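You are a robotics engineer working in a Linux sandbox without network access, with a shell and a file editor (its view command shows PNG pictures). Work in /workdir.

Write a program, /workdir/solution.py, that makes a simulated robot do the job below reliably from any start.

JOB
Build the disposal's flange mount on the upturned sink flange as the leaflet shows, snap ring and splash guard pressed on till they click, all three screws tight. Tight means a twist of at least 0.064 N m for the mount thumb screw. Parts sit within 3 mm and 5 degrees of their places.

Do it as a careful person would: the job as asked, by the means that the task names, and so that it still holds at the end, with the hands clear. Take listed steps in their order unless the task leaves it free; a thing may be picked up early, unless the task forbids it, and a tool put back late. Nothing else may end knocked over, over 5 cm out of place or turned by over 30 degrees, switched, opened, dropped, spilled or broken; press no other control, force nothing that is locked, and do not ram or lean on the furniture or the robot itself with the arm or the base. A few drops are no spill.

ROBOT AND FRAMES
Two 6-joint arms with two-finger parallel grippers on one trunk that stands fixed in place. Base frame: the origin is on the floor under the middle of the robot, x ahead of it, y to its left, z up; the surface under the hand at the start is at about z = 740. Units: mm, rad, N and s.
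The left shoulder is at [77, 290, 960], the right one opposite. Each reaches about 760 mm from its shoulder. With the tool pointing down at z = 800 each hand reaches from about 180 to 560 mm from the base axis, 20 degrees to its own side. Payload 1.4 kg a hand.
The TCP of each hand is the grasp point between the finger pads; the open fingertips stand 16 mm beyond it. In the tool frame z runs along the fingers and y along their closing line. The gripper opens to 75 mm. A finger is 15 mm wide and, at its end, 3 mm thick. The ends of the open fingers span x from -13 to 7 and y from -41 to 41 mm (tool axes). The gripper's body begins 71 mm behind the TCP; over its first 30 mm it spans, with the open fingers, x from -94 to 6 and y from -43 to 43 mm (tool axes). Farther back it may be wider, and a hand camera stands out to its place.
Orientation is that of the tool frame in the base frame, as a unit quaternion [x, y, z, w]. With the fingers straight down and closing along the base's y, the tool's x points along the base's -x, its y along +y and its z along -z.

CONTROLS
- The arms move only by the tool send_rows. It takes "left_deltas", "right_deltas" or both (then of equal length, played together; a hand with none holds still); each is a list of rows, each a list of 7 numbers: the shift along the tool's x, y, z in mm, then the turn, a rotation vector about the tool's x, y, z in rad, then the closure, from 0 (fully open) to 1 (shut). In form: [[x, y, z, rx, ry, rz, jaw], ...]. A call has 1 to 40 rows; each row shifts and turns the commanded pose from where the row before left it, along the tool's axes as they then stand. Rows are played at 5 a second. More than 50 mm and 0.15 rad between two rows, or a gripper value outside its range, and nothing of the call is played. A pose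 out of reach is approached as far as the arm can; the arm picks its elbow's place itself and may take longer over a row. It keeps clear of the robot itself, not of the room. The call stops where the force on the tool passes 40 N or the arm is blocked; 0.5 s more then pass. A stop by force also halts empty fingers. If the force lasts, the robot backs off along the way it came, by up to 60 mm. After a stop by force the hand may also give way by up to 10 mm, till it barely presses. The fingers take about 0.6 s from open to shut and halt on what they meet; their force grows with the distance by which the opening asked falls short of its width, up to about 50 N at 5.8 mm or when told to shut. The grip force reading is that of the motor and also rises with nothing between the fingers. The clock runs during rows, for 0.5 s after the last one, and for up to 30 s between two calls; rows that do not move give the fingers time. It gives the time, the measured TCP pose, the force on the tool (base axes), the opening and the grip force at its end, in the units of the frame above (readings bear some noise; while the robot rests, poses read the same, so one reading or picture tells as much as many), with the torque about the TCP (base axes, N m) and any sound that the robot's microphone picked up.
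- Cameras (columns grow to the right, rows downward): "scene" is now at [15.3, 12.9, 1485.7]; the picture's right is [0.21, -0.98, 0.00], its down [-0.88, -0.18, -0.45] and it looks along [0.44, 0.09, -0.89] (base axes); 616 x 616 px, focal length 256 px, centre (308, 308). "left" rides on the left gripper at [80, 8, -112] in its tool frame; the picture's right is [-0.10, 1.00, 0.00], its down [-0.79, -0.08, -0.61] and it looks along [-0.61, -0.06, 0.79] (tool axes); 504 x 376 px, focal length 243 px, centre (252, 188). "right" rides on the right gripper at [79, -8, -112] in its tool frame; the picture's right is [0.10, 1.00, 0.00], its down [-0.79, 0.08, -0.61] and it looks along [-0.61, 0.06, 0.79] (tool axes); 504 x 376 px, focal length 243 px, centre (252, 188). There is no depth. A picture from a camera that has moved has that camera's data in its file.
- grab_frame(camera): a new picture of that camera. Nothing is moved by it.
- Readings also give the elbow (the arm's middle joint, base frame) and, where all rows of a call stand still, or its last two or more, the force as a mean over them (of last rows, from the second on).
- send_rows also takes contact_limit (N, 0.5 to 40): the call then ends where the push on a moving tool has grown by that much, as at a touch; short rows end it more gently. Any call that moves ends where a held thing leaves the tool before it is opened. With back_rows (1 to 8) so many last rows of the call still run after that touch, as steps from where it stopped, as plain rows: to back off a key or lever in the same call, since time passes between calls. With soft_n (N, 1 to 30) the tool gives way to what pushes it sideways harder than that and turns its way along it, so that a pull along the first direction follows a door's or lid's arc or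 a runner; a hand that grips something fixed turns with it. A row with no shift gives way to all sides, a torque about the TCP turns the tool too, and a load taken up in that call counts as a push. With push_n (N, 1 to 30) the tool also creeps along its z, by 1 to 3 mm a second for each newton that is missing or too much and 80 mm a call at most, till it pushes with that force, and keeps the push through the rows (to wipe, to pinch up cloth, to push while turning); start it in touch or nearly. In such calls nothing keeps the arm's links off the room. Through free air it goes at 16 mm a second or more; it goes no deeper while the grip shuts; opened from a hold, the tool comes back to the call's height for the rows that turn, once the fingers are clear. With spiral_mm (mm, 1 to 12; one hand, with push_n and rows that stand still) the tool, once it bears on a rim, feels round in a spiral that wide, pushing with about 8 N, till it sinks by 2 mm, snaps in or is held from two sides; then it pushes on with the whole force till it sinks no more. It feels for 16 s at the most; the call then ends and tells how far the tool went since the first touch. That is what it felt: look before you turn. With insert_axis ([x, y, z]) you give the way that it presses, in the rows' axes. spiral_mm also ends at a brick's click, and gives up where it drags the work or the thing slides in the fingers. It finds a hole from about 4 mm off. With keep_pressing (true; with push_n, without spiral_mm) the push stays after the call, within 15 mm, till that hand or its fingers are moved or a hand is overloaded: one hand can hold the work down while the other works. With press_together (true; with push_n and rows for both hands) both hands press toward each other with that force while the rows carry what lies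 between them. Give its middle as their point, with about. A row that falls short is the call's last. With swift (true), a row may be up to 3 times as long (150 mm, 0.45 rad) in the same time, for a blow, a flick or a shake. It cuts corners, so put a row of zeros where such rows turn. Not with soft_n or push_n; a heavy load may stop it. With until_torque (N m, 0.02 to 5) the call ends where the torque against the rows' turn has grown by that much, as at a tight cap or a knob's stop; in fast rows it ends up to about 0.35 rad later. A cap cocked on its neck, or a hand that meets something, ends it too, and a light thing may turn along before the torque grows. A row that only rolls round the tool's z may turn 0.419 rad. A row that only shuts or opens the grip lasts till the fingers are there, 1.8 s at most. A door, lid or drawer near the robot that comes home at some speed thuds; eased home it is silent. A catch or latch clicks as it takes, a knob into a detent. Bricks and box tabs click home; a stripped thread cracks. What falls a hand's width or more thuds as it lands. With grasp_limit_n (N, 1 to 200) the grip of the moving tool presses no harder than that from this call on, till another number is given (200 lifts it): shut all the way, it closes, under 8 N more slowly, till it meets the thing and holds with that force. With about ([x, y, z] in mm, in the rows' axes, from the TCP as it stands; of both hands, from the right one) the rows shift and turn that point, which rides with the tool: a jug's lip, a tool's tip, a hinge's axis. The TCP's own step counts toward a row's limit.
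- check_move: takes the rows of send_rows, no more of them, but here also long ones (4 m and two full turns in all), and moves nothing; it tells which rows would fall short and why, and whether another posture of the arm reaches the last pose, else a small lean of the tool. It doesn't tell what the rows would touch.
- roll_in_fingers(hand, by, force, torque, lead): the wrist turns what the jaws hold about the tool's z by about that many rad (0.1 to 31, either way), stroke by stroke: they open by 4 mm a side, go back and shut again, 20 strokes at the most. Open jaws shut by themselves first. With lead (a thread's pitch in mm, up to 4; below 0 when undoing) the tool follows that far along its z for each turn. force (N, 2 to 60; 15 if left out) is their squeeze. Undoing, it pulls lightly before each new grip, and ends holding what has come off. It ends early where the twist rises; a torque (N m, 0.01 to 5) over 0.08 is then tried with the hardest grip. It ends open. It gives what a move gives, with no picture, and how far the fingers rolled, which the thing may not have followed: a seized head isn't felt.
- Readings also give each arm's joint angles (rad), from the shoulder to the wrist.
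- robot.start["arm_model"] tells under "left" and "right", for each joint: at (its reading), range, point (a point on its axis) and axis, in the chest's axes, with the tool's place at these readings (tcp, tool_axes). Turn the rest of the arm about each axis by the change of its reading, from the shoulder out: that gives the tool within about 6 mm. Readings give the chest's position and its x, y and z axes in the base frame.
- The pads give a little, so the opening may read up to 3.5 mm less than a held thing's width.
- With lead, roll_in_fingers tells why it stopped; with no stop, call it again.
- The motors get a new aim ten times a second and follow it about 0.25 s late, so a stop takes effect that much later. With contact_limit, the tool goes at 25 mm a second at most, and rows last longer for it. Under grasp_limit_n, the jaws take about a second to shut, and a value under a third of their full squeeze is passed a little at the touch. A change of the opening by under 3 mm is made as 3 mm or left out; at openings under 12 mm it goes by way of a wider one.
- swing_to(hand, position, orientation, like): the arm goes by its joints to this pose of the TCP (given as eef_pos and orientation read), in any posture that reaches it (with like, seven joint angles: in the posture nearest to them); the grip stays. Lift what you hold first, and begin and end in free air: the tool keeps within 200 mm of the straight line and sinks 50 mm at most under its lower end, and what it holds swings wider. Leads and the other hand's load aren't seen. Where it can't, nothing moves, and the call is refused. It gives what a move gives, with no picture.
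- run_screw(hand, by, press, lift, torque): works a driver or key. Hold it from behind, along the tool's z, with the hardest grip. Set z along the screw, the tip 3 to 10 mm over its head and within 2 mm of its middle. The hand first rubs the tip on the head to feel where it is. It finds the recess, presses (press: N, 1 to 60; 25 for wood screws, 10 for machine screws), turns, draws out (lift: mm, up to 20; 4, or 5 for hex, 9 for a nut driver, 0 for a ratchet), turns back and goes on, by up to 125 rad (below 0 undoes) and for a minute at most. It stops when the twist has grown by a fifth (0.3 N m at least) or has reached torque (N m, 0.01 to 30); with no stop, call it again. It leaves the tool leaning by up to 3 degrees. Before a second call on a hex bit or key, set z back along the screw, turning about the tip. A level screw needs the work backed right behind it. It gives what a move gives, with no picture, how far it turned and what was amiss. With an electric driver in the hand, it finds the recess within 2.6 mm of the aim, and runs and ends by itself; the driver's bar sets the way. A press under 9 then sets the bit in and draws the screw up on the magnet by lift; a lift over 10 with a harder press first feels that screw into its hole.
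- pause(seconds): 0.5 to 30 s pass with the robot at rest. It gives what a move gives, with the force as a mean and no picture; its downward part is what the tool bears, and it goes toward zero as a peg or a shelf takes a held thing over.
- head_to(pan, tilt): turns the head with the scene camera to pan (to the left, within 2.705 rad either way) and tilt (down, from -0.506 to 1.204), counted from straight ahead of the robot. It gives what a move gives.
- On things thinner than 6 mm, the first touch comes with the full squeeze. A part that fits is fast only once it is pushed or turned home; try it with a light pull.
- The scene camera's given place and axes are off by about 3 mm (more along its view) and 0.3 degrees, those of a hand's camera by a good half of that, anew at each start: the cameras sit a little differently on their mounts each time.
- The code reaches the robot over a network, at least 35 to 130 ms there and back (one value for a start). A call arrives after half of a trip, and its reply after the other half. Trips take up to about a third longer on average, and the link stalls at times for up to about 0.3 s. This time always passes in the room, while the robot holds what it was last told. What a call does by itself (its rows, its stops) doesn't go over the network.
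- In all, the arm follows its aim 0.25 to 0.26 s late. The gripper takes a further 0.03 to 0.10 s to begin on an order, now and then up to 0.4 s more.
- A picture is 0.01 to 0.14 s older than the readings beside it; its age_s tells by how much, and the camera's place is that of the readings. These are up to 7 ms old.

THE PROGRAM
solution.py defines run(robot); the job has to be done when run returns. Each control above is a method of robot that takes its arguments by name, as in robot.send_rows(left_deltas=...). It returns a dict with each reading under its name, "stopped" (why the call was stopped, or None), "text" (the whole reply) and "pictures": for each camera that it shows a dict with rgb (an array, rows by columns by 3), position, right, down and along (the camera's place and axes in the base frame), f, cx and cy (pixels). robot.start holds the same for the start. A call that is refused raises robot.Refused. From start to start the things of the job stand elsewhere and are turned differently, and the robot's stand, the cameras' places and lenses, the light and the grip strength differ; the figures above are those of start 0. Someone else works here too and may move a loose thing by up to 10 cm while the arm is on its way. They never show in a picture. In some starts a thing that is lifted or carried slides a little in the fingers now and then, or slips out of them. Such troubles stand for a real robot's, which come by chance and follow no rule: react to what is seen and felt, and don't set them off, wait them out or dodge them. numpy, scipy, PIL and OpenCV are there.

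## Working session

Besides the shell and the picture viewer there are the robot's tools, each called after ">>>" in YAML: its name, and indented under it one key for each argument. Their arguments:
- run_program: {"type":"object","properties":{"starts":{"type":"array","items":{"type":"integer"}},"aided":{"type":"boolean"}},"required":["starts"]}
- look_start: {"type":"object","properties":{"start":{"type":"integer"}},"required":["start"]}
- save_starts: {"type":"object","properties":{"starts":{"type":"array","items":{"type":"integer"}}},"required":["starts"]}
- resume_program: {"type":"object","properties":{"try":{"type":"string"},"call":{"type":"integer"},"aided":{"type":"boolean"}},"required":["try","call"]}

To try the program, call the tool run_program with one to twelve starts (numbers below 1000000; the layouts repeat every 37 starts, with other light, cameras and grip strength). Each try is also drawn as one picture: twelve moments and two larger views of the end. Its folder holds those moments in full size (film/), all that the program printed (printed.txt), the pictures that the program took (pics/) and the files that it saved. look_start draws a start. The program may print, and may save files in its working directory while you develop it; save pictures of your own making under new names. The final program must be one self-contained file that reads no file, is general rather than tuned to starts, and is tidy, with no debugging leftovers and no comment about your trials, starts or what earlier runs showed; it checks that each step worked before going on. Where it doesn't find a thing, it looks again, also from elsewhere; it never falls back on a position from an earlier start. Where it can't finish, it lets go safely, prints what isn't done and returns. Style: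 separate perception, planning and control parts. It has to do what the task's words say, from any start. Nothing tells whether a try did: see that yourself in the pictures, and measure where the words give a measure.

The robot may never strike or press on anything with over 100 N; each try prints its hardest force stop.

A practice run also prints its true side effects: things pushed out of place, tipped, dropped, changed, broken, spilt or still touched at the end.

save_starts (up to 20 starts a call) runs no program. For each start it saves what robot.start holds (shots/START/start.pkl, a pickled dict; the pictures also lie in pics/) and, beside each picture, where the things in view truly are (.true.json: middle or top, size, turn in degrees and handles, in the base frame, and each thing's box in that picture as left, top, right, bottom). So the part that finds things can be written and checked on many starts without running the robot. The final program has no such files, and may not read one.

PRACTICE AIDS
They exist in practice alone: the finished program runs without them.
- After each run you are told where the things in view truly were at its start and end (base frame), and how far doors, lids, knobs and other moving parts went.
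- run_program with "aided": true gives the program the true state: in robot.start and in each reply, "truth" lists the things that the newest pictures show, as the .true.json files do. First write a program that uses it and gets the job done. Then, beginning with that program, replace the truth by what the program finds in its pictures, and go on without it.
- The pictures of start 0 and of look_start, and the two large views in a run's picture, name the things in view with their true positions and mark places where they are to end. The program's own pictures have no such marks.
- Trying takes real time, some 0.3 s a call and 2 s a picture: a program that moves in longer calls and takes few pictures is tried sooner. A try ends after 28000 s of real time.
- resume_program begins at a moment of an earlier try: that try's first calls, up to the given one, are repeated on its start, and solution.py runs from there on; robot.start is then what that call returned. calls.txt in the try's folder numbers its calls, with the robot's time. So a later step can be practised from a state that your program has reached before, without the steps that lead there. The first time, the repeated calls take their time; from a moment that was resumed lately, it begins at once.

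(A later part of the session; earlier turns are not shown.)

```bash
cd /workdir; cat src/d_find.py src/e_bench.py src/g_arm.py
```

```text
# ======================================================================
# Perception: finding things
# ======================================================================

def likely_places(view, shape, frame, reach, count, keys=False):
    """The best few places within reach of a pose, at its height and attitude, by the edges around them."""
    coarse = float(np.clip(1.7 * view.focal / norm(view.eye - frame[:3, 3]), 1.0, 3.0))
    smooth = cv2.GaussianBlur(view.channels, (0, 0), 0.8 * coarse)
    slopes = np.stack(np.gradient(smooth, axis=(1, 0)), -1) * coarse
    step, tile = round(2 * coarse), 24
    pixels = np.stack(np.meshgrid(np.arange(0, view.size[0], step), np.arange(0, view.size[1], step)), -1) + 0.5
    places = view.ground(pixels, frame[2, 3])
    wanted = np.linalg.norm(places - frame[:3, 3], axis=-1) < reach
    scores = np.zeros(wanted.shape, np.float32)
    for top, left in itertools.product(range(0, scores.shape[0], tile), range(0, scores.shape[1], tile)):
        area = np.s_[top:top + tile, left:left + tile]
        spots = places[area][wanted[area]]
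        if not len(spots):
            continue
        rows, _, out = view.expect(shape, pose(frame, spots.mean(0)), clip=False)
        used = np.flatnonzero((rows[:, 13] == 0) | keys)
        used = used[np.linspace(0, len(used) - 1, min(len(used), 56)).astype(int)]
        looks, out = rows[used, 9:12], out[used]
        at = view.project(spots[:, None] + rows[used, :3] @ frame[:3, :3].T)
        seen, index = view.shows(at), np.clip(at, 0, view.size - 1).astype(int)
        slope = slopes[index[..., 1], index[..., 0]]
        across = -np.einsum("gncd,nd->gnc", slope, out)
        along = np.linalg.norm(np.einsum("gncd,nd->gnc", slope, out[:, ::-1] * [1, -1]), axis=2)
        edge = np.where(looks.any(1), (across * looks).sum(2), np.linalg.norm(across, axis=2))
        votes = np.clip((edge - along) / 0.012, 0, 1) * seen
        scores[area][wanted[area]] = votes.sum(1) / np.maximum(seen.sum(1), 0.75 * len(used))
    peaks = np.flatnonzero((scores == cv2.dilate(scores, np.ones((5, 5)))) & (scores > 0.15))
    peaks = peaks[np.argsort(-scores.flat[peaks])[:count]]
    return [(scores.flat[peak], pose(frame, places.reshape(-1, 3)[peak])) for peak in peaks]


def search(view, shape, frame, reach, leeway, others=(), count=5, keys=False):
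    """Fits of a shape within reach of a pose, the best first."""
    fits = [fit_shape(view, shape, place, leeway, (4, 3, 2, 1.5, 1, 1), others, keys=keys)
            for _, place in likely_places(view, shape, frame, reach, count, keys)]
    return sorted((fit for fit in fits if fit.has_colour(others)), key=lambda fit: -fit.merit)


def find_board(view, near, others=()):
    """The board's fit, turned as nearly like the given pose as its square allows, or None."""
    def fit_from(frame):
        return fit_shape(view, BOARD, laid(frame, TABLE), [30, 30, 15, 0.06, 0.06, 0.15],
                         (8, 6, 4, 3, 2, 1.5, 1, 1), others)

    best = fit_shape(view, BOARD, near, [6, 6, 4, 0.02, 0.02, 0.03], others=others, prior=laid(near, TABLE))
    if best.merit < 0.65:
        best = max(best, fit_from(near), key=lambda fit: fit.merit)
    if best.merit < 0.58:
        places = [place for yaw in np.arange(-40, 50, 10) * DEG
                  for place in likely_places(view, BOARD, level(*near[:2, 3], TABLE, yaw_of(near) + yaw), 280, 2, True)]
        places = sorted(places, key=lambda place: -place[0])[:4]
        best = max([best] + [fit_from(frame) for _, frame in places], key=lambda fit: fit.merit)
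    return best if best.merit > 0.5 and best.support > 0.58 else None


def label_signs(fit):
    """For each side of the board, from -y round to -x, how much it looks like the labelled one; 0 if unseen."""
    signs, along = np.zeros(4), np.r_[np.arange(-60, 60, 2), np.arange(-96, -87), np.arange(88, 97)]
    face = np.array([(x, -100, z) for x in along for z in range(10, 22, 2)], float)
    for side in range(4):
        frame = fit.frame @ turn(z=side * math.pi / 2)
        towards, points = apply(inverse(frame), fit.view.eye) - (0, -100, 15), apply(frame, face)
        warmth, seen = fit.view.sample(fit.view.project(points)[None])[0, :, 1], fit.view.sees(points)
        middle, ends = warmth[seen & (np.abs(face[:, 0]) < 70)], warmth[seen & (np.abs(face[:, 0]) > 70)]
        if -towards[1] > 0.2 * norm(towards) and len(middle) > 100 and len(ends) > 30:
            signs[side] = np.median(ends) - np.median(middle) - 0.045
    return signs


def tray_points(view):
    """Places on the table that the green trays cover."""
    green = cv2.erode((view.channels[..., 2] > 0.07).astype(np.uint8), np.ones((5, 5))) > 0
    rows, columns = np.nonzero((green & ~view.blocked)[::3, ::3])
    points = view.ground(3.0 * np.c_[columns, rows], TABLE + 4)
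    return points[np.linalg.norm(points - view.eye, axis=1) < 600, :2]


def fit_held(view, shape, tool, held, gripped, others=()):
    """Fits a thing that may have slid or swivelled between the fingertips.

    The fingers hide the sides of a screw's head, so that its distance is taken from how it was gripped.
    """
    pivot = tool @ shift(2, 0, 11)

    def fit_from(frame, spreads):
        if shape is SCREW:
            return fit_shape(view, shape, frame, [0.3, 1.5, 1, 0.03, 0.04, 0.001], spreads, others, tool @ gripped, pivot)
        slide, swivel = (4, 0.03) if shape.tabs else (1.2, 0.15)
        return fit_shape(view, shape, frame, [slide, 2, 4, 0.06, 0.1, swivel], spreads, others, pivot=pivot)

    fits = [fit_from(tool @ held, (4, 2.5, 1.5, 1, 1))]
    if fits[0].support < 0.7:
        for slide, *angles in itertools.product((0, -5, 5), (0, -0.08, 0.08), (0, -0.12, 0.12), (0,)):
            frame = pivot @ shift(slide, 0, 0) @ turn(*angles) @ inverse(pivot) @ tool @ held
            fits.append(fit_from(frame, (4, 2.5, 1.5, 1)))
    return fit_from(max(fits, key=lambda fit: fit.merit).frame, (1.5, 1, 1))


def swept(section, azimuth=0.0):
    """Points given by radius and height, at each degree round the z axis."""
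    angle = azimuth + np.arange(360) * DEG
    return np.stack([np.outer(section[:, 0], np.cos(angle)), np.outer(section[:, 0], np.sin(angle)),
                     np.outer(section[:, 1], np.ones(360))], -1).reshape(-1, 3)


def mark_profile(fit, others=()):
    """For each degree by which the ring may be turned from its pose, how well its mark stands out there."""
    view, shape, frame = fit.view, fit.shape, fit.frame
    section, azimuth, half = shape.mark
    local = swept(section, azimuth)
    eye, points = apply(inverse(frame), view.eye), apply(frame, local)
    behind = eye + (local - eye) * (eye[2] + 1) / (eye[2] - local[:, 2:])
    free = (view.sees(points, others) & ~shape.hides(behind, eye, slack=-0.8, count=1)).reshape(-1, 360)
    unlike = (view.sample(view.project(points).reshape(-1, 360, 2)) - fit.colour(others, 30)) / [0.1, 0.09, 0.045]
    unlike[..., 0] = np.maximum(unlike[..., 0], 0)
    alike = (np.exp(-0.5 * (unlike ** 2).sum(2)) * free).sum(0)
    half = round(half / DEG)

    def window(first, last):
        total, count = (sum(np.roll(row, -k) for k in range(first, last + 1)) for row in (alike, free.sum(0)))
        return total / np.maximum(count, 1), count / len(section) / (last - first + 1)

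    (inside, share), (before, share_before), (after, share_after) = (
        window(1 - half, half - 1), window(-2 * half - 3, -half - 2), window(half + 2, 2 * half + 3))
    profile = (inside - (before + after) / 2 - 0.3 * np.abs(before - after)) \
        * np.sqrt(np.minimum(share, np.minimum(share_before, share_after)))
    return np.tile(profile.reshape(shape.folds, -1).sum(0), shape.folds)


def slit_profile(fit, others=()):
    """For each degree by which the guard may be turned from its pose, how well its eight slits show there."""
    view, frame = fit.view, fit.frame
    local = swept(np.array([(radius, 3.0) for radius in range(12, 30)]))
    points = apply(frame, local)
    free = view.sees(points, others) & ~GUARD.hides(local, apply(inverse(frame), view.eye), slack=-1.5, count=2)
    free = free.reshape(-1, 360)
    free &= np.roll(free, 5, 1) & np.roll(free, -5, 1)
    colour = view.sample(view.project(points).reshape(-1, 360, 2))
    line = ((colour - (np.roll(colour, 5, 1) + np.roll(colour, -5, 1)) / 2) * free[..., None]).mean(0)
    return 3 * np.tile(np.linalg.norm(line, axis=1).reshape(8, -1).sum(0), 8)


def read_turn(fit, profile, others=()):
    """Adds a view's evidence to a profile; gives the turned pose once the profile has one clear peak, else None."""
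    shape = fit.shape
    profile += slit_profile(fit, others) if shape is GUARD else mark_profile(fit, others)
    peak, period = profile.argmax(), 360 / shape.folds
    rival = profile[np.abs(wrap(np.arange(360) - peak, period)) > min(20, period / 4)].max()
    LOG('      profile', peak, 'peak %.2f rival %.2f' % (profile[peak], rival))  # dev
    if profile[peak] < 0.25 or profile[peak] < 1.6 * rival:
        return None
    frame = fit.frame @ turn(z=wrap(peak, period) * DEG)
    if shape in (GASKET, MOUNTING_RING):
        frame = fit_shape(fit.view, shape, frame, [2, 2, 2, 0.02, 0.02, 0.06], (2.5, 1.5, 1, 1), others).frame
    return frame


class Bench:
    """What is known of the things on the table.

    Loose parts are kept as sightings, each a score and a pose; mounted parts as their poses on the board,
    and the screws as their heights in the lugs of the mounting ring.
    """

    def __init__(self, parts):
        self.board, self.trays = None, np.zeros((0, 2))
        self.sightings, self.mounted, self.screws = {part: [] for part in parts}, {}, {}

    @property
    def ring_yaw(self):
        """How the mounting ring is turned on the board."""
        return yaw_of(self.mounted[MOUNTING])

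    @ring_yaw.setter
    def ring_yaw(self, yaw):
        self.mounted[MOUNTING] = level(*self.mounted[MOUNTING][:3, 3], yaw)

    def foot(self, lug=None):
        """The frame on the table under the neck, or under a lug."""
        if lug is None:
            return self.board
        return self.board @ turn(z=self.ring_yaw + lug) @ shift(LUG_RING, 0, 0)

    def place_of(self, part, lug=None):
        return self.board @ self.mounted[part] if lug is None else self.foot(lug) @ shift(0, 0, self.screws[lug])

    def stack(self, without=None):
        """The board and what is on it, but for one part or one lug's screw, as shapes with their poses."""
        return ([(BOARD, self.board)]
                + [(part.shape, self.place_of(part)) for part in self.mounted if part is not without]
                + [(SCREW, self.place_of(THUMB_SCREW, lug)) for lug in self.screws if lug != without])

    def around(self, frame):
        """The things that a hand has to keep clear of when it takes the part at this pose."""
        return self.stack() + [(part.resting_shape, place) for part, sightings in self.sightings.items()
                               for score, place in sightings if score > 0.6 and norm(place[:2, 3] - frame[:2, 3]) > 30]

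    def see_board(self, view, others=(), near=None):
        """Fits the board and notes its pose; None if it is not in view."""
        if near is None:
            near, others = self.board, list(others) + self.stack()[1:]
        fit = find_board(view, near, others)
        LOG('      board', fit and 'sup %.2f merit %.2f %s' % (fit.support, fit.merit, fmt(fit.frame)), TRUE('flange'))  # dev
        if fit:
            SHOW(view, 'board', [(BOARD, fit.frame)])  # dev
            self.board = fit.frame
        return fit

    def track_board(self, view, others=()):
        """The same from close by, where little of it shows, after a short move of the hand."""
        fit = fit_shape(view, BOARD, self.board, [2, 2, 1, 0.006, 0.006, 0.008], (3, 2, 1.2, 1),
                        list(others) + self.stack()[1:])
        LOG('      track', 'sup %.2f share %.2f key %.2f %s' % (fit.support, fit.share, fit.keyed, fmt(fit.frame)), TRUE('flange'))  # dev
        if fit.support < 0.6 or fit.share < 0.15:
            return self.see_board(view, others)
        SHOW(view, 'track', [(BOARD, fit.frame)])  # dev
        self.board = fit.frame
        return fit

    def see_mounted(self, view, part, lug=None, play=3.0):
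        """Fits a mounted part near its noted place, in a view in which the board has been seen."""
        leeway = [1.0, 1.0, play, 0.03, 0.03, part.leeway(0, True)[5]]
        fit = fit_shape(view, part.shape, self.place_of(part, lug), leeway,
                        others=self.stack(part if lug is None else lug))
        LOG('      mounted', part.name, 'sup %.2f share %.2f' % (fit.support, fit.share), fmt(inverse(self.board) @ fit.frame), TRUE(part.name, True))  # dev
        SHOW(view, 'mounted', [(part.shape, fit.frame)])  # dev
        return fit

    def see_lugs(self, view, others=()):
        """Notes how the mounting ring, with its screws, is turned now; tells whether that is clear."""
        shape = mounting_ring_shape([(lug, height - MOUNTING.seat) for lug, height in self.screws.items()])
        others = list(others) + [thing for thing in self.stack(MOUNTING) if thing[0] is not SCREW]
        fits = []
        for change in sorted(range(-56, 57, 7), key=abs):
            frame = self.board @ level(0, 0, MOUNTING.seat, self.ring_yaw + change * DEG)
            fits.append(fit_shape(view, shape, frame, [1, 1, 0.15, 0.002, 0.002, 0.05], others=others))
            if fits[-1].keyed > 0.6:
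                break
        best = max(fits, key=lambda fit: fit.keyed)
        rival = max([fit.keyed for fit in fits if abs(yaw_of(inverse(best.frame) @ fit.frame)) > 8 * DEG] + [0.23])
        clear = best.keyed > min(0.45, 1.3 * rival)
        if clear:
            self.mounted[MOUNTING] = laid(inverse(self.board) @ best.frame, MOUNTING.seat)
        LOG('      lugs', 'sup %.2f key %.2f rival %.2f n %d' % (best.support, best.keyed, rival, len(fits)), fmt(inverse(self.board) @ best.frame), TRUE('mounting ring', True))  # dev
        SHOW(view, 'lugs', [(MOUNTING_RING, best.frame)])  # dev
        return clear

    def note(self, part, frame, score):
        """Adds a sighting, which replaces those at the same place and inherits their scores."""
        score += self.forget(part, frame)
        self.sightings[part].append((score, frame))

    def forget(self, part, frame):
        same = [norm(place[:2, 3] - frame[:2, 3]) < 25 for _, place in self.sightings[part]]
        score = sum(score for (score, _), here in zip(self.sightings[part], same) if here)
        self.sightings[part] = [sighting for sighting, here in zip(self.sightings[part], same) if not here]
        return score

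    def find(self, view, part, near, reach, count=5):
        """The good fits of a loose part within reach of a point, the best first, one for each place."""
        found = []
        for fit in search(view, part.resting_shape, shift(*near[:2], TABLE + part.lying), reach, part.leeway(10),
                          self.stack(), count):
            place = fit.frame[:3, 3]
            if (fit.support > 0.55 and fit.merit > 0.45 and norm(place[:2] - self.board[:2, 3]) > 90 and place[0] < 700
                    and all(norm(place - other.frame[:3, 3]) > 25 for other in found)):
                found.append(fit)
                LOG('      found', part.name, 'sup %.2f merit %.2f' % (fit.support, fit.merit), fmt(fit.frame), TRUE(part.name))  # dev
        SHOW(view, 'find', [(part.resting_shape, fit.frame) for fit in found])  # dev
        return found

    def scan(self, view, near, parts):
        """Notes the trays and the loose parts that a wide view shows."""
        self.trays = np.vstack([self.trays, tray_points(view)])
        for part in parts:
            for fit in self.find(view, part, near, 330, 14 if part.shape is SCREW else 6):
                self.note(part, fit.frame, fit.merit)

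    def refit(self, view, part, frame):
        """A loose part's pose, from a view close to where it was last seen; None if it is not there."""
        shape, others = part.resting_shape, self.stack()
        fits = [fit_shape(view, shape, frame, part.leeway(4, True), others=others)]
        if fits[0].support < 0.7:
            fits += search(view, shape, frame, 20, part.leeway(6, True), others, 4, keys=True)
        fit = max(fits, key=lambda fit: fit.merit)
        LOG('      refit', part.name, 'sup %.2f first %.2f share %.2f' % (fit.support, fits[0].support, fit.share), fmt(fit.frame), TRUE(part.name))  # dev
        SHOW(view, 'refit', [(shape, fit.frame)])  # dev
        return fit.frame if fit.support > 0.5 and fit.has_colour(others) else None


# ======================================================================
# Planning: the arm's model
# ======================================================================

def twist(axis, point, angle):
    matrix = rotation(axis * angle)
    return pose(matrix, point - matrix @ point)


class Kinematics:
    """One arm as its motors read it: a turret, three joints in a plane, and a wrist."""

    def __init__(self, model, chest):
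        self.moving = [i for i, axis in enumerate(model["axis"]) if norm(axis) > 0.5]
        self.rest, self.limits, points, axes = (np.array(model[k], float)[self.moving]
                                                for k in ("at", "range", "point", "axis"))
        self.points, self.axes = points + chest, axes / np.linalg.norm(axes, axis=1, keepdims=True)
        self.tool = pose(Rotation.from_matrix(np.array(model["tool_axes"]).T).as_matrix(),
                         np.array(model["tcp"]) + chest)
        self.base = self.points[0]
        along = np.linalg.lstsq(np.c_[self.axes[4], -self.axes[5]], self.points[5] - self.points[4], rcond=None)[0]
        wrist = self.points[4] + along[0] * self.axes[4]
        self.wrist = apply(inverse(self.tool), wrist)
        self.ahead = np.cross(self.axes[1], UP)
        chain = np.diff([*self.points[:4], wrist], axis=0)
        self.links = chain @ self.ahead + 1j * chain[:, 2]

    def forward(self, joints):
        """The tool's pose, and a point on each joint's axis with that axis."""
        frame, points, axes = np.eye(4), [], []
        for point, axis, angle in zip(self.points, self.axes, joints - self.rest):
            points.append(apply(frame, point))
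            axes.append(frame[:3, :3] @ axis)
            frame = frame @ twist(axis, point, angle)
        return frame @ self.tool, np.array(points), np.array(axes)

    def solve(self, target):
        """The joint angles for a pose with the elbow up, or None beyond the arm's length."""
        wrist = apply(target, self.wrist) - self.base
        heading = math.atan2(wrist[1], wrist[0])
        ahead = np.array([math.cos(heading), math.sin(heading), 0])
        pointing, resting = target[:3, 2], self.tool[:3, 2]
        pitch = -np.angle(complex(pointing @ ahead, pointing[2]) / complex(resting @ self.ahead, resting[2]))
        span = complex(wrist @ ahead, wrist[2]) - self.links[0] - self.links[3] * np.exp(-1j * pitch)
        upper, fore, length = abs(self.links[1]), abs(self.links[2]), abs(span)
        if not 30 < length < upper + fore - 0.01:
            return None
        raised = np.angle(span) + math.acos((upper ** 2 + length ** 2 - fore ** 2) / (2 * upper * length))
        shoulder = -wrap(raised - np.angle(self.links[1]))
        elbow = -wrap(np.angle((span - upper * np.exp(1j * raised)) / self.links[2])) - shoulder
        turret = wrap(heading - math.atan2(self.ahead[1], self.ahead[0])) * self.axes[0, 2]
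        left = rotation(self.axes[1] * -pitch) @ rotation(self.axes[0] * -turret) @ target[:3, :3]
        swing = math.atan2(np.cross(resting, left[:, 2]) @ self.axes[4], resting @ left[:, 2])
        roll = rotation_vector(rotation(self.axes[4] * -swing) @ left @ self.tool[:3, :3].T) @ self.axes[5]
        joints = self.rest + [turret, shoulder, elbow, pitch - shoulder - elbow, swing, roll]
        joints[5] = wrap(joints[5])
        return joints

    def margin(self, joints):
        """How far the joints are from their limits and the elbow from being straight."""
        if joints is None:
            return -1.0
        return min((joints - self.limits[:, 0]).min(), (self.limits[:, 1] - joints).min(), joints[2] - 0.3)


class Calibration:
    """Learns where the tool truly is from pictures of the board, which lies level on the table.

    Unknown are the joints' zeros, the wrist's sag, the shoulder's pose, the camera's mount and the board's place.
    """

    SPREAD = np.array([0.005, 0.02, 0.02, 0.05, 0.05, 0.025, 0.007, 0.007,
                       3, 3, 5, 0.008, 0.012, 0.002, 0.6, 0.6, 0.8, 0.002, 0.002, 0.002])
    EXPECTED = np.array([0, 0.018, -0.01, 0, 0, 0, 0.011, 0.019, 0, 0, 0, 0, -0.012, 0, 0, 0, 0, 0, 0, 0])
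    SLACK = np.array([0.0033, 0.0005, 0, 0.0002, 0.0008, 0.0008])
    NOISE = np.diag(np.array([0.8, 0.8, 1.2, 0.003, 0.003, 0.003]) ** 2)

    def __init__(self, kinematics, mount):
        self.kinematics, self.mount = kinematics, mount
        self.forget()

    def forget(self):
        self.values, self.sightings, self.board, self.misfit = self.EXPECTED.copy(), [], None, 0.0

    def _model(self, joints, way):
        tool, points, axes = self.kinematics.forward(joints)
        weight = np.cross(apply(tool, (-35, 0, -100)) - points[3:5], (0, 0, -0.01))
        load = (weight * axes[3:5]).sum(1)
        angles = self.values[:6] - self.SLACK * way
        angles[3:5] += self.values[6:8] * load
        error = shift(*self.values[8:11]) @ twist(self.values[11:14], points[0], 1.0)
        for axis, point, angle in zip(axes, points, angles):
            error = error @ twist(axis, point, angle)
        return error @ tool, points, axes, load

    def tool(self, joints, way=0.0):
        """The tool's true pose; way tells, from -1 to 1, in which direction each motor last pulled."""
        return self._model(joints, way)[0]

    def camera(self, tool):
        return tool @ nudged(self.mount, self.values[14:20])

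    def joints_for(self, target, way=0.0, passes=3):
        """The joint angles that truly bring the tool to a pose, or None."""
        joints = self.kinematics.solve(target)
        for _ in range(passes):
            if joints is None:
                return None
            joints = self.kinematics.solve(
                self.kinematics.forward(joints)[0] @ inverse(self.tool(joints, way)) @ target)
        return joints

    def learn(self, joints, way, fit):
        """Takes in a fit of the board, seen at these joint angles."""
        covariance = 3 * np.linalg.inv(fit.information + 1e-4 * np.eye(6)) + self.NOISE
        if self.board is None:
            self.board = level(*fit.frame[:2, 3], TABLE, yaw_of(fit.frame))
        self.sightings.append((joints, way, inverse(fit.view.camera) @ fit.frame, np.linalg.inv(covariance)))
        for robust in (False, False, True, True):
            self._improve(robust)

    def agree_with(self, other):
        """Shifts this arm's idea of the table to the other arm's, unless the board was moved in between."""
        gap = other.board[:3, 3] - self.board[:3, 3]
        if norm(gap) < 45:
            self.values[8:11] += gap
            self.board = shift(*gap) @ self.board

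    def _improve(self, robust):
        count = len(self.values)
        normal = np.diag(np.r_[1 / self.SPREAD ** 2, 1e-6, 1e-6, 1e-6])
        pull = np.r_[(self.EXPECTED - self.values) / self.SPREAD ** 2, 0, 0, 0]
        self.misfit = norm((self.EXPECTED - self.values) / self.SPREAD) ** 2
        for joints, way, seen, weight in self.sightings:
            tool, points, axes, load = self._model(joints, way)
            camera = self.camera(tool)
            frame = camera @ seen
            miss, place, slope = offset(frame, self.board), frame[:3, 3], np.zeros((6, count + 3))
            slope[:, :6] = np.c_[np.cross(axes, place - points), axes].T
            slope[:, 6:8] = slope[:, 3:5] * load
            for first, basis, pivot in ((8, np.eye(3), points[0]), (14, tool[:3, :3].T, camera[:3, 3])):
                slope[:3, first:first + 3] = basis.T
                slope[:, first + 3:first + 6] = np.c_[np.cross(basis, place - pivot), basis].T
            slope[[0, 1, 5], [count, count + 1, count + 2]] = -1
            self.misfit += miss @ weight @ miss
            if robust:
                weight = weight / (1 + miss @ weight @ miss / 20)
            normal += slope.T @ weight @ slope
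            pull -= slope.T @ weight @ miss
        step = np.linalg.solve(normal, pull)
        self.values = self.values + step[:count]
        self.board = nudged(self.board, np.r_[step[count:count + 2], 0, 0, 0, step[-1]])
```

```bash
cd /workdir; cat src/h_plan.py src/k_hand.py
```

```text
# ======================================================================
# Planning: grasps, viewpoints and paths
# ======================================================================

TIP = np.array([4.6, 0, 16.0])
PASSING = 900.0
CAGE = 30.0
ROUND = range(0, 360, 15)


def attitude(yaw, lean):
    """The tool pointing down, its camera side turned by yaw from the robot and its wrist leaning to that side."""
    return turn(z=yaw) @ DOWN @ turn(y=-lean)


def tips_at(point, yaw, lean, x=TIP[0]):
    return shift(*point) @ attitude(yaw, lean) @ shift(-x, 0, -TIP[2])


def viewpoint(point, yaw, lean, distance):
    """A tool pose from which the hand's camera sees a point just short of the fingertips."""
    facing = attitude(yaw, lean)
    place = point - apply(facing, [80 - distance * math.sin(20 * DEG), 0, distance * math.cos(20 * DEG) - 112])
    return pose(facing, (*place[:2], max(place[2], TABLE + 135)))


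def hand_points(opening):
    """Points on the outline of the fingers, the gripper's body and the camera, in the tool frame."""
    points = [(104, y, -108) for y in (-15, 15)]
    points += [(x, y, -71) for x in (7, -27, -60, -94) for y in (-67, -33, 0, 33, 67)]
    for z, thickness in ((16, 2), (12, 2.5), (8, 3.2), (0, 4.7), (-10, 6.6), (-20, 10), (-32, 15), (-45, 20)):
        back = min(2.6, 0.95 * z - 14)
        points += [(x, sign * (opening / 2 + y), z) for sign in (-1, 1)
                   for x, y in ((6.6, 0), (6.6, thickness), (back / 2 + 3.3, thickness / 2), (back, 1))]
    return np.array(points, float)


@dataclass
class Pinch:
    """A way to hold a ring's wall, or at radius 0 a screw's head, with the fingertips at a height on the part."""

    radius: float
    azimuths: Sequence[int]
    tips: float
    opening: float
    widths: tuple

    def grasps(self, lean):
        """The tool's poses on the part."""
        return [turn(z=azimuth * DEG) @ tips_at((self.radius, 0, self.tips), flip * math.pi / 2, lean,
                                                1 + 8 * max(0.0, lean))
                for azimuth in self.azimuths for flip in (-1, 1)]

    def holds(self, opening):
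        return self.widths[0] <= opening <= self.widths[1]


@dataclass(eq=False)
class Part:
    """A loose part. Heights are those of its underside over the table.

    It lies about so high and tilted by so much. On the board it starts on at its entry, is let go at its
    lowest, and comes to rest at its seat. The spare pinch only serves to turn it where it lies.
    """

    name: str
    shape: Shape
    weight: float
    lying: float
    sway: float
    entry: float
    lowest: float
    seat: float
    pinch: Pinch
    spare: Optional[Pinch] = None

    @property
    def resting_shape(self):
        return SCREW_IN_SLEEVE if self.shape is SCREW else self.shape

    def leeway(self, spread, keys=False):
        turning = keys and self.shape in (GASKET, MOUNTING_RING)
        return [spread, spread, 6, self.sway, self.sway, 0.06 if turning else 0.001]

    def yaws(self):
        """The yaws that it may have on the board, each with a cost if it is not as the leaflet shows."""
        step = 360 // self.shape.folds if self.shape.folds else ROUND.step
        return [(yaw * DEG, 0 if yaw % step == 0 else 10 + abs(wrap(yaw, step)) / 100) for yaw in ROUND]


BETWEEN_LUGS = [lug + gap for lug in (90, 210, 330) for gap in (30, 45, 60, 75, 90)]
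FIBER_GASKET = Part("fiber gasket", GASKET, 0.3, 11, 0.08, 74, 35, 34, Pinch(74.3, [0], 5, 22, (0.7, 6)),
                    Pinch(51, ROUND[3:-2], -0.5, 34, (13, 21)))
BACKUP = Part("backup ring", BACKUP_RING, 1.6, 4, 0.03, 74, 39, 37, Pinch(66.6, ROUND, 4.5, 22, (0.7, 6)))
MOUNTING = Part("mounting ring", MOUNTING_RING, 2.1, 4, 0.03, 74, 69, 40, Pinch(46.6, BETWEEN_LUGS, 7, 26, (4, 11)))
SNAP = Part("snap ring", SNAP_RING, 0.2, 10, 0.12, 74, 69, 58, Pinch(46.6, [0], 7, 22, (0.7, 6)),
            Pinch(44.8, ROUND[3:-2], -0.5, 22, (1.5, 7)))
THUMB_SCREW = Part("thumb screw", SCREW, 0.3, 7, 0.02, 56, 47, 47.5, Pinch(0, ROUND[:12], 39.5, 34, (15, 23)))
SPLASH_GUARD = Part("splash guard", GUARD, 0.5, 4, 0.03, 74, 68, 68, Pinch(35.6, ROUND, 13.5, 22, (1.5, 8)))
PARTS = FIBER_GASKET, BACKUP, MOUNTING, SNAP, THUMB_SCREW, SPLASH_GUARD


class Arm:
    """Tells how well one arm can take a pose.

    Cupboards may hang beside the work, so the wrist keeps within a span that is about as wide as the trays lie.
    """

    def __init__(self, kinematics, calibration):
        self.kinematics, self.calibration, self.body = kinematics, calibration, Shape()
        self.span, self.clearance = 345.0, 9.0
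        self.body.solid(-1, 9000, 0, 878, (158 - 9000, 0))
        self.body.solid(-1, 60, 0, 1060, kinematics.base[:2])

    def work_over(self, trays):
        if len(trays):
            self.span = max(self.span, np.percentile(trays[:, 1] * np.sign(self.kinematics.base[1]), 99) + 20)

    def heading(self, point):
        return math.atan2(*(point[:2] - self.kinematics.base[:2])[::-1])

    def distance(self, point):
        return norm(point[:2] - self.kinematics.base[:2])

    def strain(self, tool, opening=0.0, obstacles=(), room=3.0):
        """0 for an easy pose, up to about 2 near the arm's limits, and infinite for one that it cannot take."""
        joints = self.calibration.joints_for(tool, passes=1)
        margin, points = self.kinematics.margin(joints), hand_points(opening)
        outside = abs(apply(tool, self.kinematics.wrist)[1]) - self.span
        if margin < 0.06 or outside > 40:
            return math.inf
        body = self.body.gap(apply(self.kinematics.forward(joints)[0], points)) - self.clearance
        gap = min((shape.gap(apply(inverse(frame) @ tool, points)) for shape, frame in obstacles), default=99)
        if body < 0 or gap < room:
            return math.inf
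        return sum(max(0.0, cost) for cost in (1.2 - 3 * margin, 2 - body / 8, 0.6 - 0.1 * (gap - room), outside / 15))

    def within_reach(self, tool):
        """The pose, or else the nearest one toward the middle of the arm's range; None if there is none."""
        heading = self.heading(tool[:3, 3])
        easy = self.kinematics.base[:2] + 330 * np.array([math.cos(heading), math.sin(heading)])
        way = np.array([max(easy[0], 350), np.clip(easy[1], -220, 220)]) - tool[:2, 3]
        poses = (shift(*share * way, 0) @ tool for share in np.linspace(0, 1, 2 + int(norm(way) / 15)))
        return next((frame for frame in poses if self.strain(frame, 30) < 1.1), None)


class Transfer:
    """Plans how one arm takes a part from where it lies to one of its goals, which are given with their costs."""

    LEANS = (0, 0), (10, 0.1), (20, 0.5), (-10, 0.8), (27, 1.2), (35, 2.5)

    def __init__(self, arm, part, around_start, around_goal):
        self.arm, self.part, self.around_start, self.around_goal = arm, part, around_start, around_goal
        self.known = {}

    def _strain(self, tool, lift, opening, obstacles):
        key = (lift, opening, *np.round(tool[:3].ravel() * 100).astype(int))
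            self.known[key] = self.arm.strain(tool, opening, obstacles)
            if self.known[key] < math.inf:
                self.known[key] += self.arm.strain(shift(0, 0, lift) @ tool, opening)

    def _taking(self, tool, pinch):
        return self._strain(tool, 60, pinch.opening, self.around_start)

    def _easiest(self, pinch, start, goals, giving):
        best = math.inf, None
        for lean, lean_cost in self.LEANS:
            for grasp in pinch.grasps(lean * DEG) if lean_cost < best[0] else ():
                taking = lean_cost + self._taking(start @ grasp, pinch)
                for goal, goal_cost in goals:
                    if taking + goal_cost < best[0]:
                        cost = taking + goal_cost + giving(goal @ grasp)
                        best = min(best, (cost, grasp), key=lambda option: option[0])
        return best

    def direct(self, start, goals):
        """The least cost, and its grasp."""
        pinch = self.part.pinch
        return self._easiest(pinch, start, goals, lambda tool: self._strain(
            shift(0, 0, 3) @ tool, 40, 14 + pinch.widths[1], self.around_goal))

    def plan(self, start, goals, may_turn):
        """The cost, the pinch and the grasp; and the pose in which to lay the part down first, if that is easier."""
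        cost, grasp = self.direct(start, goals)
        best = cost, self.part.pinch, grasp, None
        for pinch, extra in ((self.part.pinch, 1.5), (self.part.spare, 4)) if may_turn and self.part.spare else ():
            for angle in ROUND[1:]:
                turned = start @ turn(z=angle * DEG)
                onward = extra + abs(wrap(angle, 360)) / 1000 + self.direct(turned, goals[:1])[0]
                if onward < best[0]:
                    cost, grasp = self._easiest(pinch, start, [(turned, onward)],
                                                lambda tool: self._taking(tool, pinch))
                    best = min(best, (cost, pinch, grasp, turned), key=lambda option: option[0])
        return best


def plan_drag(arms, board, trays):
    """The pull toward the robot after which both arms work best on the board.

    The board keeps off the trays, and comes hardly nearer than they lie, so that it stays on the table.
    """
    def covered(frame):
        local = apply(inverse(frame), np.c_[trays, np.full(len(trays), TABLE)])
        return (np.abs(local[:, :2]).max(1) < 108).sum()

    def cost(pull):
        near, far = sorted(arm.distance(board[:3, 3] + pull) for arm in arms)
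        return max(0, near - 440) + 0.7 * max(0, far - 510) + 0.1 * norm(pull) + 12 * pull.any()

    front = apply(board, [(x, y, 0) for x in (-100, 100) for y in (-100, 100)])[:, 0].min()
    room = min(board[0, 3] - 380, front - np.percentile(trays[:, 0], 1) + 30) if len(trays) else 0
    pulls = [np.zeros(3)]
    for angle in np.arange(-30, 31, 10) * DEG:
        for length in range(20, 111, 5):
            pull = -length * np.array([math.cos(angle), math.sin(angle), 0])
            if -pull[0] > room or covered(shift(*pull) @ board) > covered(board) + 3:
                break
            pulls.append(pull)
    return min(pulls, key=cost)


def plan_hold(arm, board, pull, tips, obstacles):
    """The pinch of the neck's wall, relative to the board, by which the arm can best pull the board; or None."""
    ahead = (math.atan2(pull[1], pull[0]) - yaw_of(board)) / DEG

    def cost(option):
        tool = board @ option[0]
        return option[1] * DEG + arm.strain(tool, 22, obstacles) + arm.strain(shift(0, 0, 40) @ tool) \
            + arm.strain(shift(*pull) @ tool, 22)

    best = min(((grasp, abs(side) + lean) for side in range(-60, 61, 15) for lean in (0, 10, 20)
                for grasp in Pinch(40.5, [ahead + side], tips, 22, (2, 8)).grasps(lean * DEG)), key=cost)
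    return best[0] if cost(best) < math.inf else None


def plan_presses(arm, board, ear):
    """Poses, the best first, in which the open fingertips straddle the neck as near its middle as they can."""
    def straddle(azimuth, distance, z):
        return board @ turn(z=azimuth) @ tips_at((distance, 0, z), 0, 0, 6.6)

    def cost(azimuth):
        tool = straddle(azimuth, 19, 59)
        if min(abs(wrap(azimuth + side * 61 * DEG - ear)) for side in (-1, 1)) < 24 * DEG:
            return math.inf
        return arm.strain(tool, 75) + arm.strain(shift(0, 0, 50) @ tool, 75) + arm.distance(tool[:3, 3]) / 100

    options, chosen = sorted((cost(azimuth), azimuth) for azimuth in np.array(ROUND) * DEG), []
    for value, azimuth in options:
        if value < math.inf and all(abs(wrap(azimuth - other)) > 40 * DEG for other in chosen):
            chosen.append(azimuth)
    return [inverse(board) @ straddle(azimuth, 19, 0) for azimuth in chosen]


def over_head(head, yaw, lean):
    """The tool's pose that has a screw's head between the fingertips."""
    return tips_at(head, yaw, lean, 8 * lean)


def plan_stroke(arm, head, obstacles):
    """The tool's lean, and its yaws over the longest clockwise turn that it can give a screw's head."""
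    best = 0, []
    for lean in (0, 8 * DEG, 14 * DEG):
        run = []
        for yaw in arm.heading(head) + np.arange(104, -105, -8) * DEG:
            tool = over_head(head, yaw, lean)
            fits = arm.strain(tool, 34, obstacles) + arm.strain(shift(0, 0, 30) @ tool) < math.inf
            run = run + [yaw] if fits else []
            best = max(best, (lean, run), key=lambda option: len(option[1]))
        if len(best[1]) >= 20:
            break
    return best


def plan_lug(arm, ring, lugs, may_turn):
    """The one of these lugs on which the arm can best work, and by how much to turn the mounting ring for that."""
    def cost(option):
        lug, angle = option
        distance = arm.distance(apply(ring @ turn(z=lug + angle), (LUG_RING, 0, 0)))
        return max(0, distance - 440) + distance / 50 + 12 * bool(angle) + abs(angle) / DEG / 6

    return min(itertools.product(lugs, np.arange(-120, 121, 10) * DEG if may_turn else [0.0]), key=cost)


def plan_push(arms, ring, screws, angle):
    """How open jaws can lead a screw's head round the neck.

    Gives the arm, the tool's pose on the mounting ring, and as much of the angle as it can go; or None.
    """
    def cost(option):
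        arm, grasp, awkward = option
        tools = [ring @ turn(z=way) @ grasp for way in (0, angle / 2, angle + math.copysign(12 * DEG, angle))]
        return awkward + sum(arm.strain(tool, CAGE) + arm.strain(shift(0, 0, 30) @ tool)
                             + arm.distance(tool[:3, 3]) / 300 for tool in tools)

    options = [(arm, turn(z=lug) @ over_head((LUG_RING, 0, height + THUMB_SCREW.pinch.tips), side + skew, lean),
                abs(skew) + 2 * lean)
               for arm in arms for lug, height in screws.items() for side in (0, math.pi)
               for skew in (0, -20 * DEG, 20 * DEG) for lean in (0, 14 * DEG)]
    for most in (70 * DEG, 35 * DEG, 15 * DEG):
        angle = float(np.clip(angle, -most, most))
        best = min(options, key=cost)
        if cost(best) < math.inf:
            return best[0], best[1], angle
    return None


# ======================================================================
# Control: one hand
# ======================================================================

class Trouble(Exception):
    """A step did not work."""


class OutOfReach(Trouble):
    """The arm cannot take a pose."""


class Hand:
    """Moves one tool to true poses, allowing for the arm's errors, friction and give."""

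    LAG = np.array([4.5, 11, 9, 6, 8, 7]) / 1000
    STIFFNESS = np.array([80, 80, 80, 10, 10, 10]) * 1000

    def __init__(self, robot, side):
        self.robot, self.side, self.sign = robot, side, 1 if side == "left" else -1
        self.kinematics = Kinematics(robot.start["arm_model"][side], np.array(robot.start["chest position"]))
        self._read(robot.start)
        self.aim, self.closure, self.report = self.reading, 1 - min(self.opening, 75) / 75, ""
        self.way, self.sag, self.load = np.zeros(6), np.zeros(6), None
        picture = robot.start["pictures"][side]
        axes = Rotation.from_matrix(np.c_[picture["right"], picture["down"], picture["along"]]).as_matrix()
        self.calibration = Calibration(self.kinematics, inverse(self.reading) @ pose(axes, picture["position"]))
        self.arm = Arm(self.kinematics, self.calibration)

    def _read(self, reply):
        self.reading = pose(Rotation.from_quat(reply[self.side + "_orientation"]).as_matrix(),
                            reply[self.side + "_eef_pos"])
        self.opening = reply[self.side + "_gripper_width"]
        self.force = np.array(reply[self.side + "_contact_force"])
        self.posture = [float(angle) for angle in reply[self.side + "_joint angles"]]
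        self.joints = self.kinematics.solve(self.reading)
        if self.joints is None:
            self.joints = np.array(self.posture)[self.kinematics.moving]

    @property
    def tool(self):
        return self.calibration.tool(self.joints, self.way)

    def look(self):
        picture = self.robot.grab_frame(camera=self.side)["pictures"][self.side]
        view = View(picture, self.calibration.camera(self.tool), self.side, self.opening)
        KEEP(self, view)  # dev
        return view

    def joints_for(self, target, way=None):
        joints = self.calibration.joints_for(target, self.way if way is None else way)
        if self.kinematics.margin(joints) < 0:
            raise OutOfReach(f"the {self.side} hand cannot reach {target[:3, 3].round()}")
        return joints

    def send(self, aims, rest=0, **options):
        """Plays rows through these aims, which are poses as the motors read them; tells whether all were played."""
        rows, last, pace = [], self.aim, 2.5 if options.get("swift") else 1
        for aim in aims:
            start, change = last, offset(aim, last)
            parts = math.ceil(max(1e-6, norm(change[:3]) / 45, norm(change[3:]) / 0.148) / pace)
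            for part in range(1, parts + 1):
                point = nudged(start, change * part / parts)
                step, last = inverse(last) @ point, point
                rows.append([*map(float, step[:3, 3]), *map(float, rotation_vector(step)), float(self.closure)])
        rows += [[0, 0, 0, 0, 0, 0, float(self.closure)]] * rest
        self.report = ""
        for first in range(0, len(rows), 40):
            reply = self.robot.send_rows(**{self.side + "_deltas": rows[first:first + 40]}, **options)
            self._read(reply)
            self.report += reply["text"]
            if reply["stopped"] or "out of reach" in reply["text"]:
                self.aim, self.sag = self.reading, np.zeros(6)
                self.renew_aim()
                return False
        self.aim = last
        return True

    def renew_aim(self):
        """Gives the arm its aim anew, as a stop of either hand resets the aims of both."""
        try:
            self._read(self.robot.swing_to(hand=self.side, position=self.aim[:3, 3].tolist(), like=self.posture,
                                           orientation=Rotation.from_matrix(self.aim[:3, :3]).as_quat().tolist()))
        except self.robot.Refused:
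            pass

    def _give(self, joints, force, point):
        """How far the soft joints give when the tool exerts a force at a point."""
        tool, points, axes = self.kinematics.forward(joints)
        return np.cross(axes, apply(tool, point) - points) @ force / self.STIFFNESS

    def _aim_for(self, joints):
        lift = self._give(joints, self.load.part.weight * UP, self.load.held[:3, 3]) if self.load else 0
        return self.kinematics.forward(joints + self.LAG * self.way + self.sag + lift)[0]

    def _insist(self, played):
        if played:
            return
        if "out of reach" in self.report:
            self.arm.clearance += 4
            raise OutOfReach(f"the {self.side} hand fell short")
        raise Trouble(f"the {self.side} hand was stopped")

    def follow(self, path, rest=1, **options):
        """Moves through joint angles, each motor leading by what its friction takes."""
        aims, farthest = [], self.joints
        for joints in path:
            change = joints - farthest
            moving = (change * self.way > 0) | (np.abs(change) > 0.002)
            self.way, farthest = np.where(moving, np.sign(change), self.way), np.where(moving, joints, farthest)
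            aims.append(self._aim_for(joints))
        return self.send(aims, rest, **options)

    def move(self, *targets, stride=25.0):
        """Goes straight from pose to pose."""
        path = []
        for start, target in zip((self.tool, *targets), targets):
            change = offset(target, start)
            count = max(1, math.ceil(norm(change[:3]) / stride), math.ceil(norm(change[3:]) * 250 / stride))
            path += [self.joints_for(nudged(start, change * k / count)) for k in range(1, count + 1)]
        self._insist(self.follow(path))

    def rise(self, height, stride=25.0):
        """Goes up by a height, and toward the robot as far as the arm's length makes it."""
        above = shift(0, 0, height) @ self.tool
        if self.kinematics.margin(self.calibration.joints_for(above, self.way)) < 0.02:
            above = self.arm.within_reach(above)
        if above is None:
            raise OutOfReach(f"the {self.side} hand cannot rise")
        self.move(above, stride=stride)

    def lift_to(self, height):
        if self.tool[2, 3] < height - 5:
            self.rise(height - self.tool[2, 3])

    def swing(self, target, stride=25.0):
        """Goes to a pose by the joints, never sinking under the lower end."""
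        start, goal, first = self.joints, self.joints_for(target), self.tool
        count = max(1, math.ceil(norm(target[:3, 3] - first[:3, 3]) / stride),
                    math.ceil(np.abs(goal - start).max() * 250 / stride))
        path = []
        for k in range(1, count):
            joints = start + (goal - start) * k / count
            frame = self.calibration.tool(joints)
            frame[2, 3] = max(frame[2, 3], min(first[2, 3], target[2, 3]))
            lifted = self.calibration.joints_for(frame)
            path.append(lifted if self.kinematics.margin(lifted) > 0 else joints)
        self._insist(self.follow(path + [goal]))

    def travel(self, target, height=PASSING):
        """Goes up to a clear height, across, and down to a pose."""
        self.lift_to(height)
        above = shift(0, 0, max(0.0, height - target[2, 3])) @ target
        if self.kinematics.margin(self.calibration.joints_for(above, self.way)) < 0.02:
            above = self.arm.within_reach(above)
        if above is None:
            raise OutOfReach(f"the {self.side} hand cannot reach {target[:3, 3].round()}")
        self.swing(above)
        if not np.allclose(above, target):
            self.move(target)

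    def settle(self, target, tolerance=0.5, run_up=15.0, tries=5, point=(0, 0, 0)):
        """Comes down on a pose again and again, till the given point of the tool stops on its mark."""
        change = self.joints_for(target) - self.joints_for(shift(0, 0, run_up) @ target)
        way = np.where(np.abs(change) > 0.004, np.sign(change), [1, 1, -1, -1, 1, 1])
        goal = self.joints_for(target, way)
        start = goal - way * np.maximum(np.abs(change), [0.012, 0.025, 0.025, 0.02, 0.02, 0.02])
        for attempt in range(tries):
            lifted = shift(0, 0, max(0.0, target[2, 3] + run_up / 2 - self.tool[2, 3])) @ self.tool
            self._insist(self.follow([self.joints_for(lifted), start - 0.004 * way]))
            self.way = way
            self._insist(self.send([self._aim_for(start + (goal - start) * k / 3) for k in range(4)], 1))
            self.sag = self.sag + (goal - self.joints) / min(3.0, attempt + 1.3)
            self.sag /= max(1.0, np.abs(self.sag).max() / 0.025)
            miss = apply(self.tool, point) - apply(target, point)
            LOG('      settle', attempt, 'miss', miss, 'f', self.force, 'sag', self.sag * 1000)  # dev
            if norm(miss[:2]) < tolerance and abs(miss[2]) < 2 * tolerance:
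                return

    def bear(self, targets, forces, rest=1):
        """Leans on poses with forces, by aiming as far beyond them as the soft joints give."""
        path = [self.joints_for(target) for target in targets]
        return self.send([self.kinematics.forward(joints + self._give(joints, force, TIP))[0]
                          for joints, force in zip(path, forces)], rest)

    def grip(self, opening, force=200):
        self.closure, self.sag = 1 - opening / 75, np.zeros(6)
        self.send([], 1, grasp_limit_n=force)

    def park(self):
        home = pose(DOWN, (290, self.sign * 330, 960))
        if norm(self.tool[:3, 3] - home[:3, 3]) > 40:
            self.travel(home)
```

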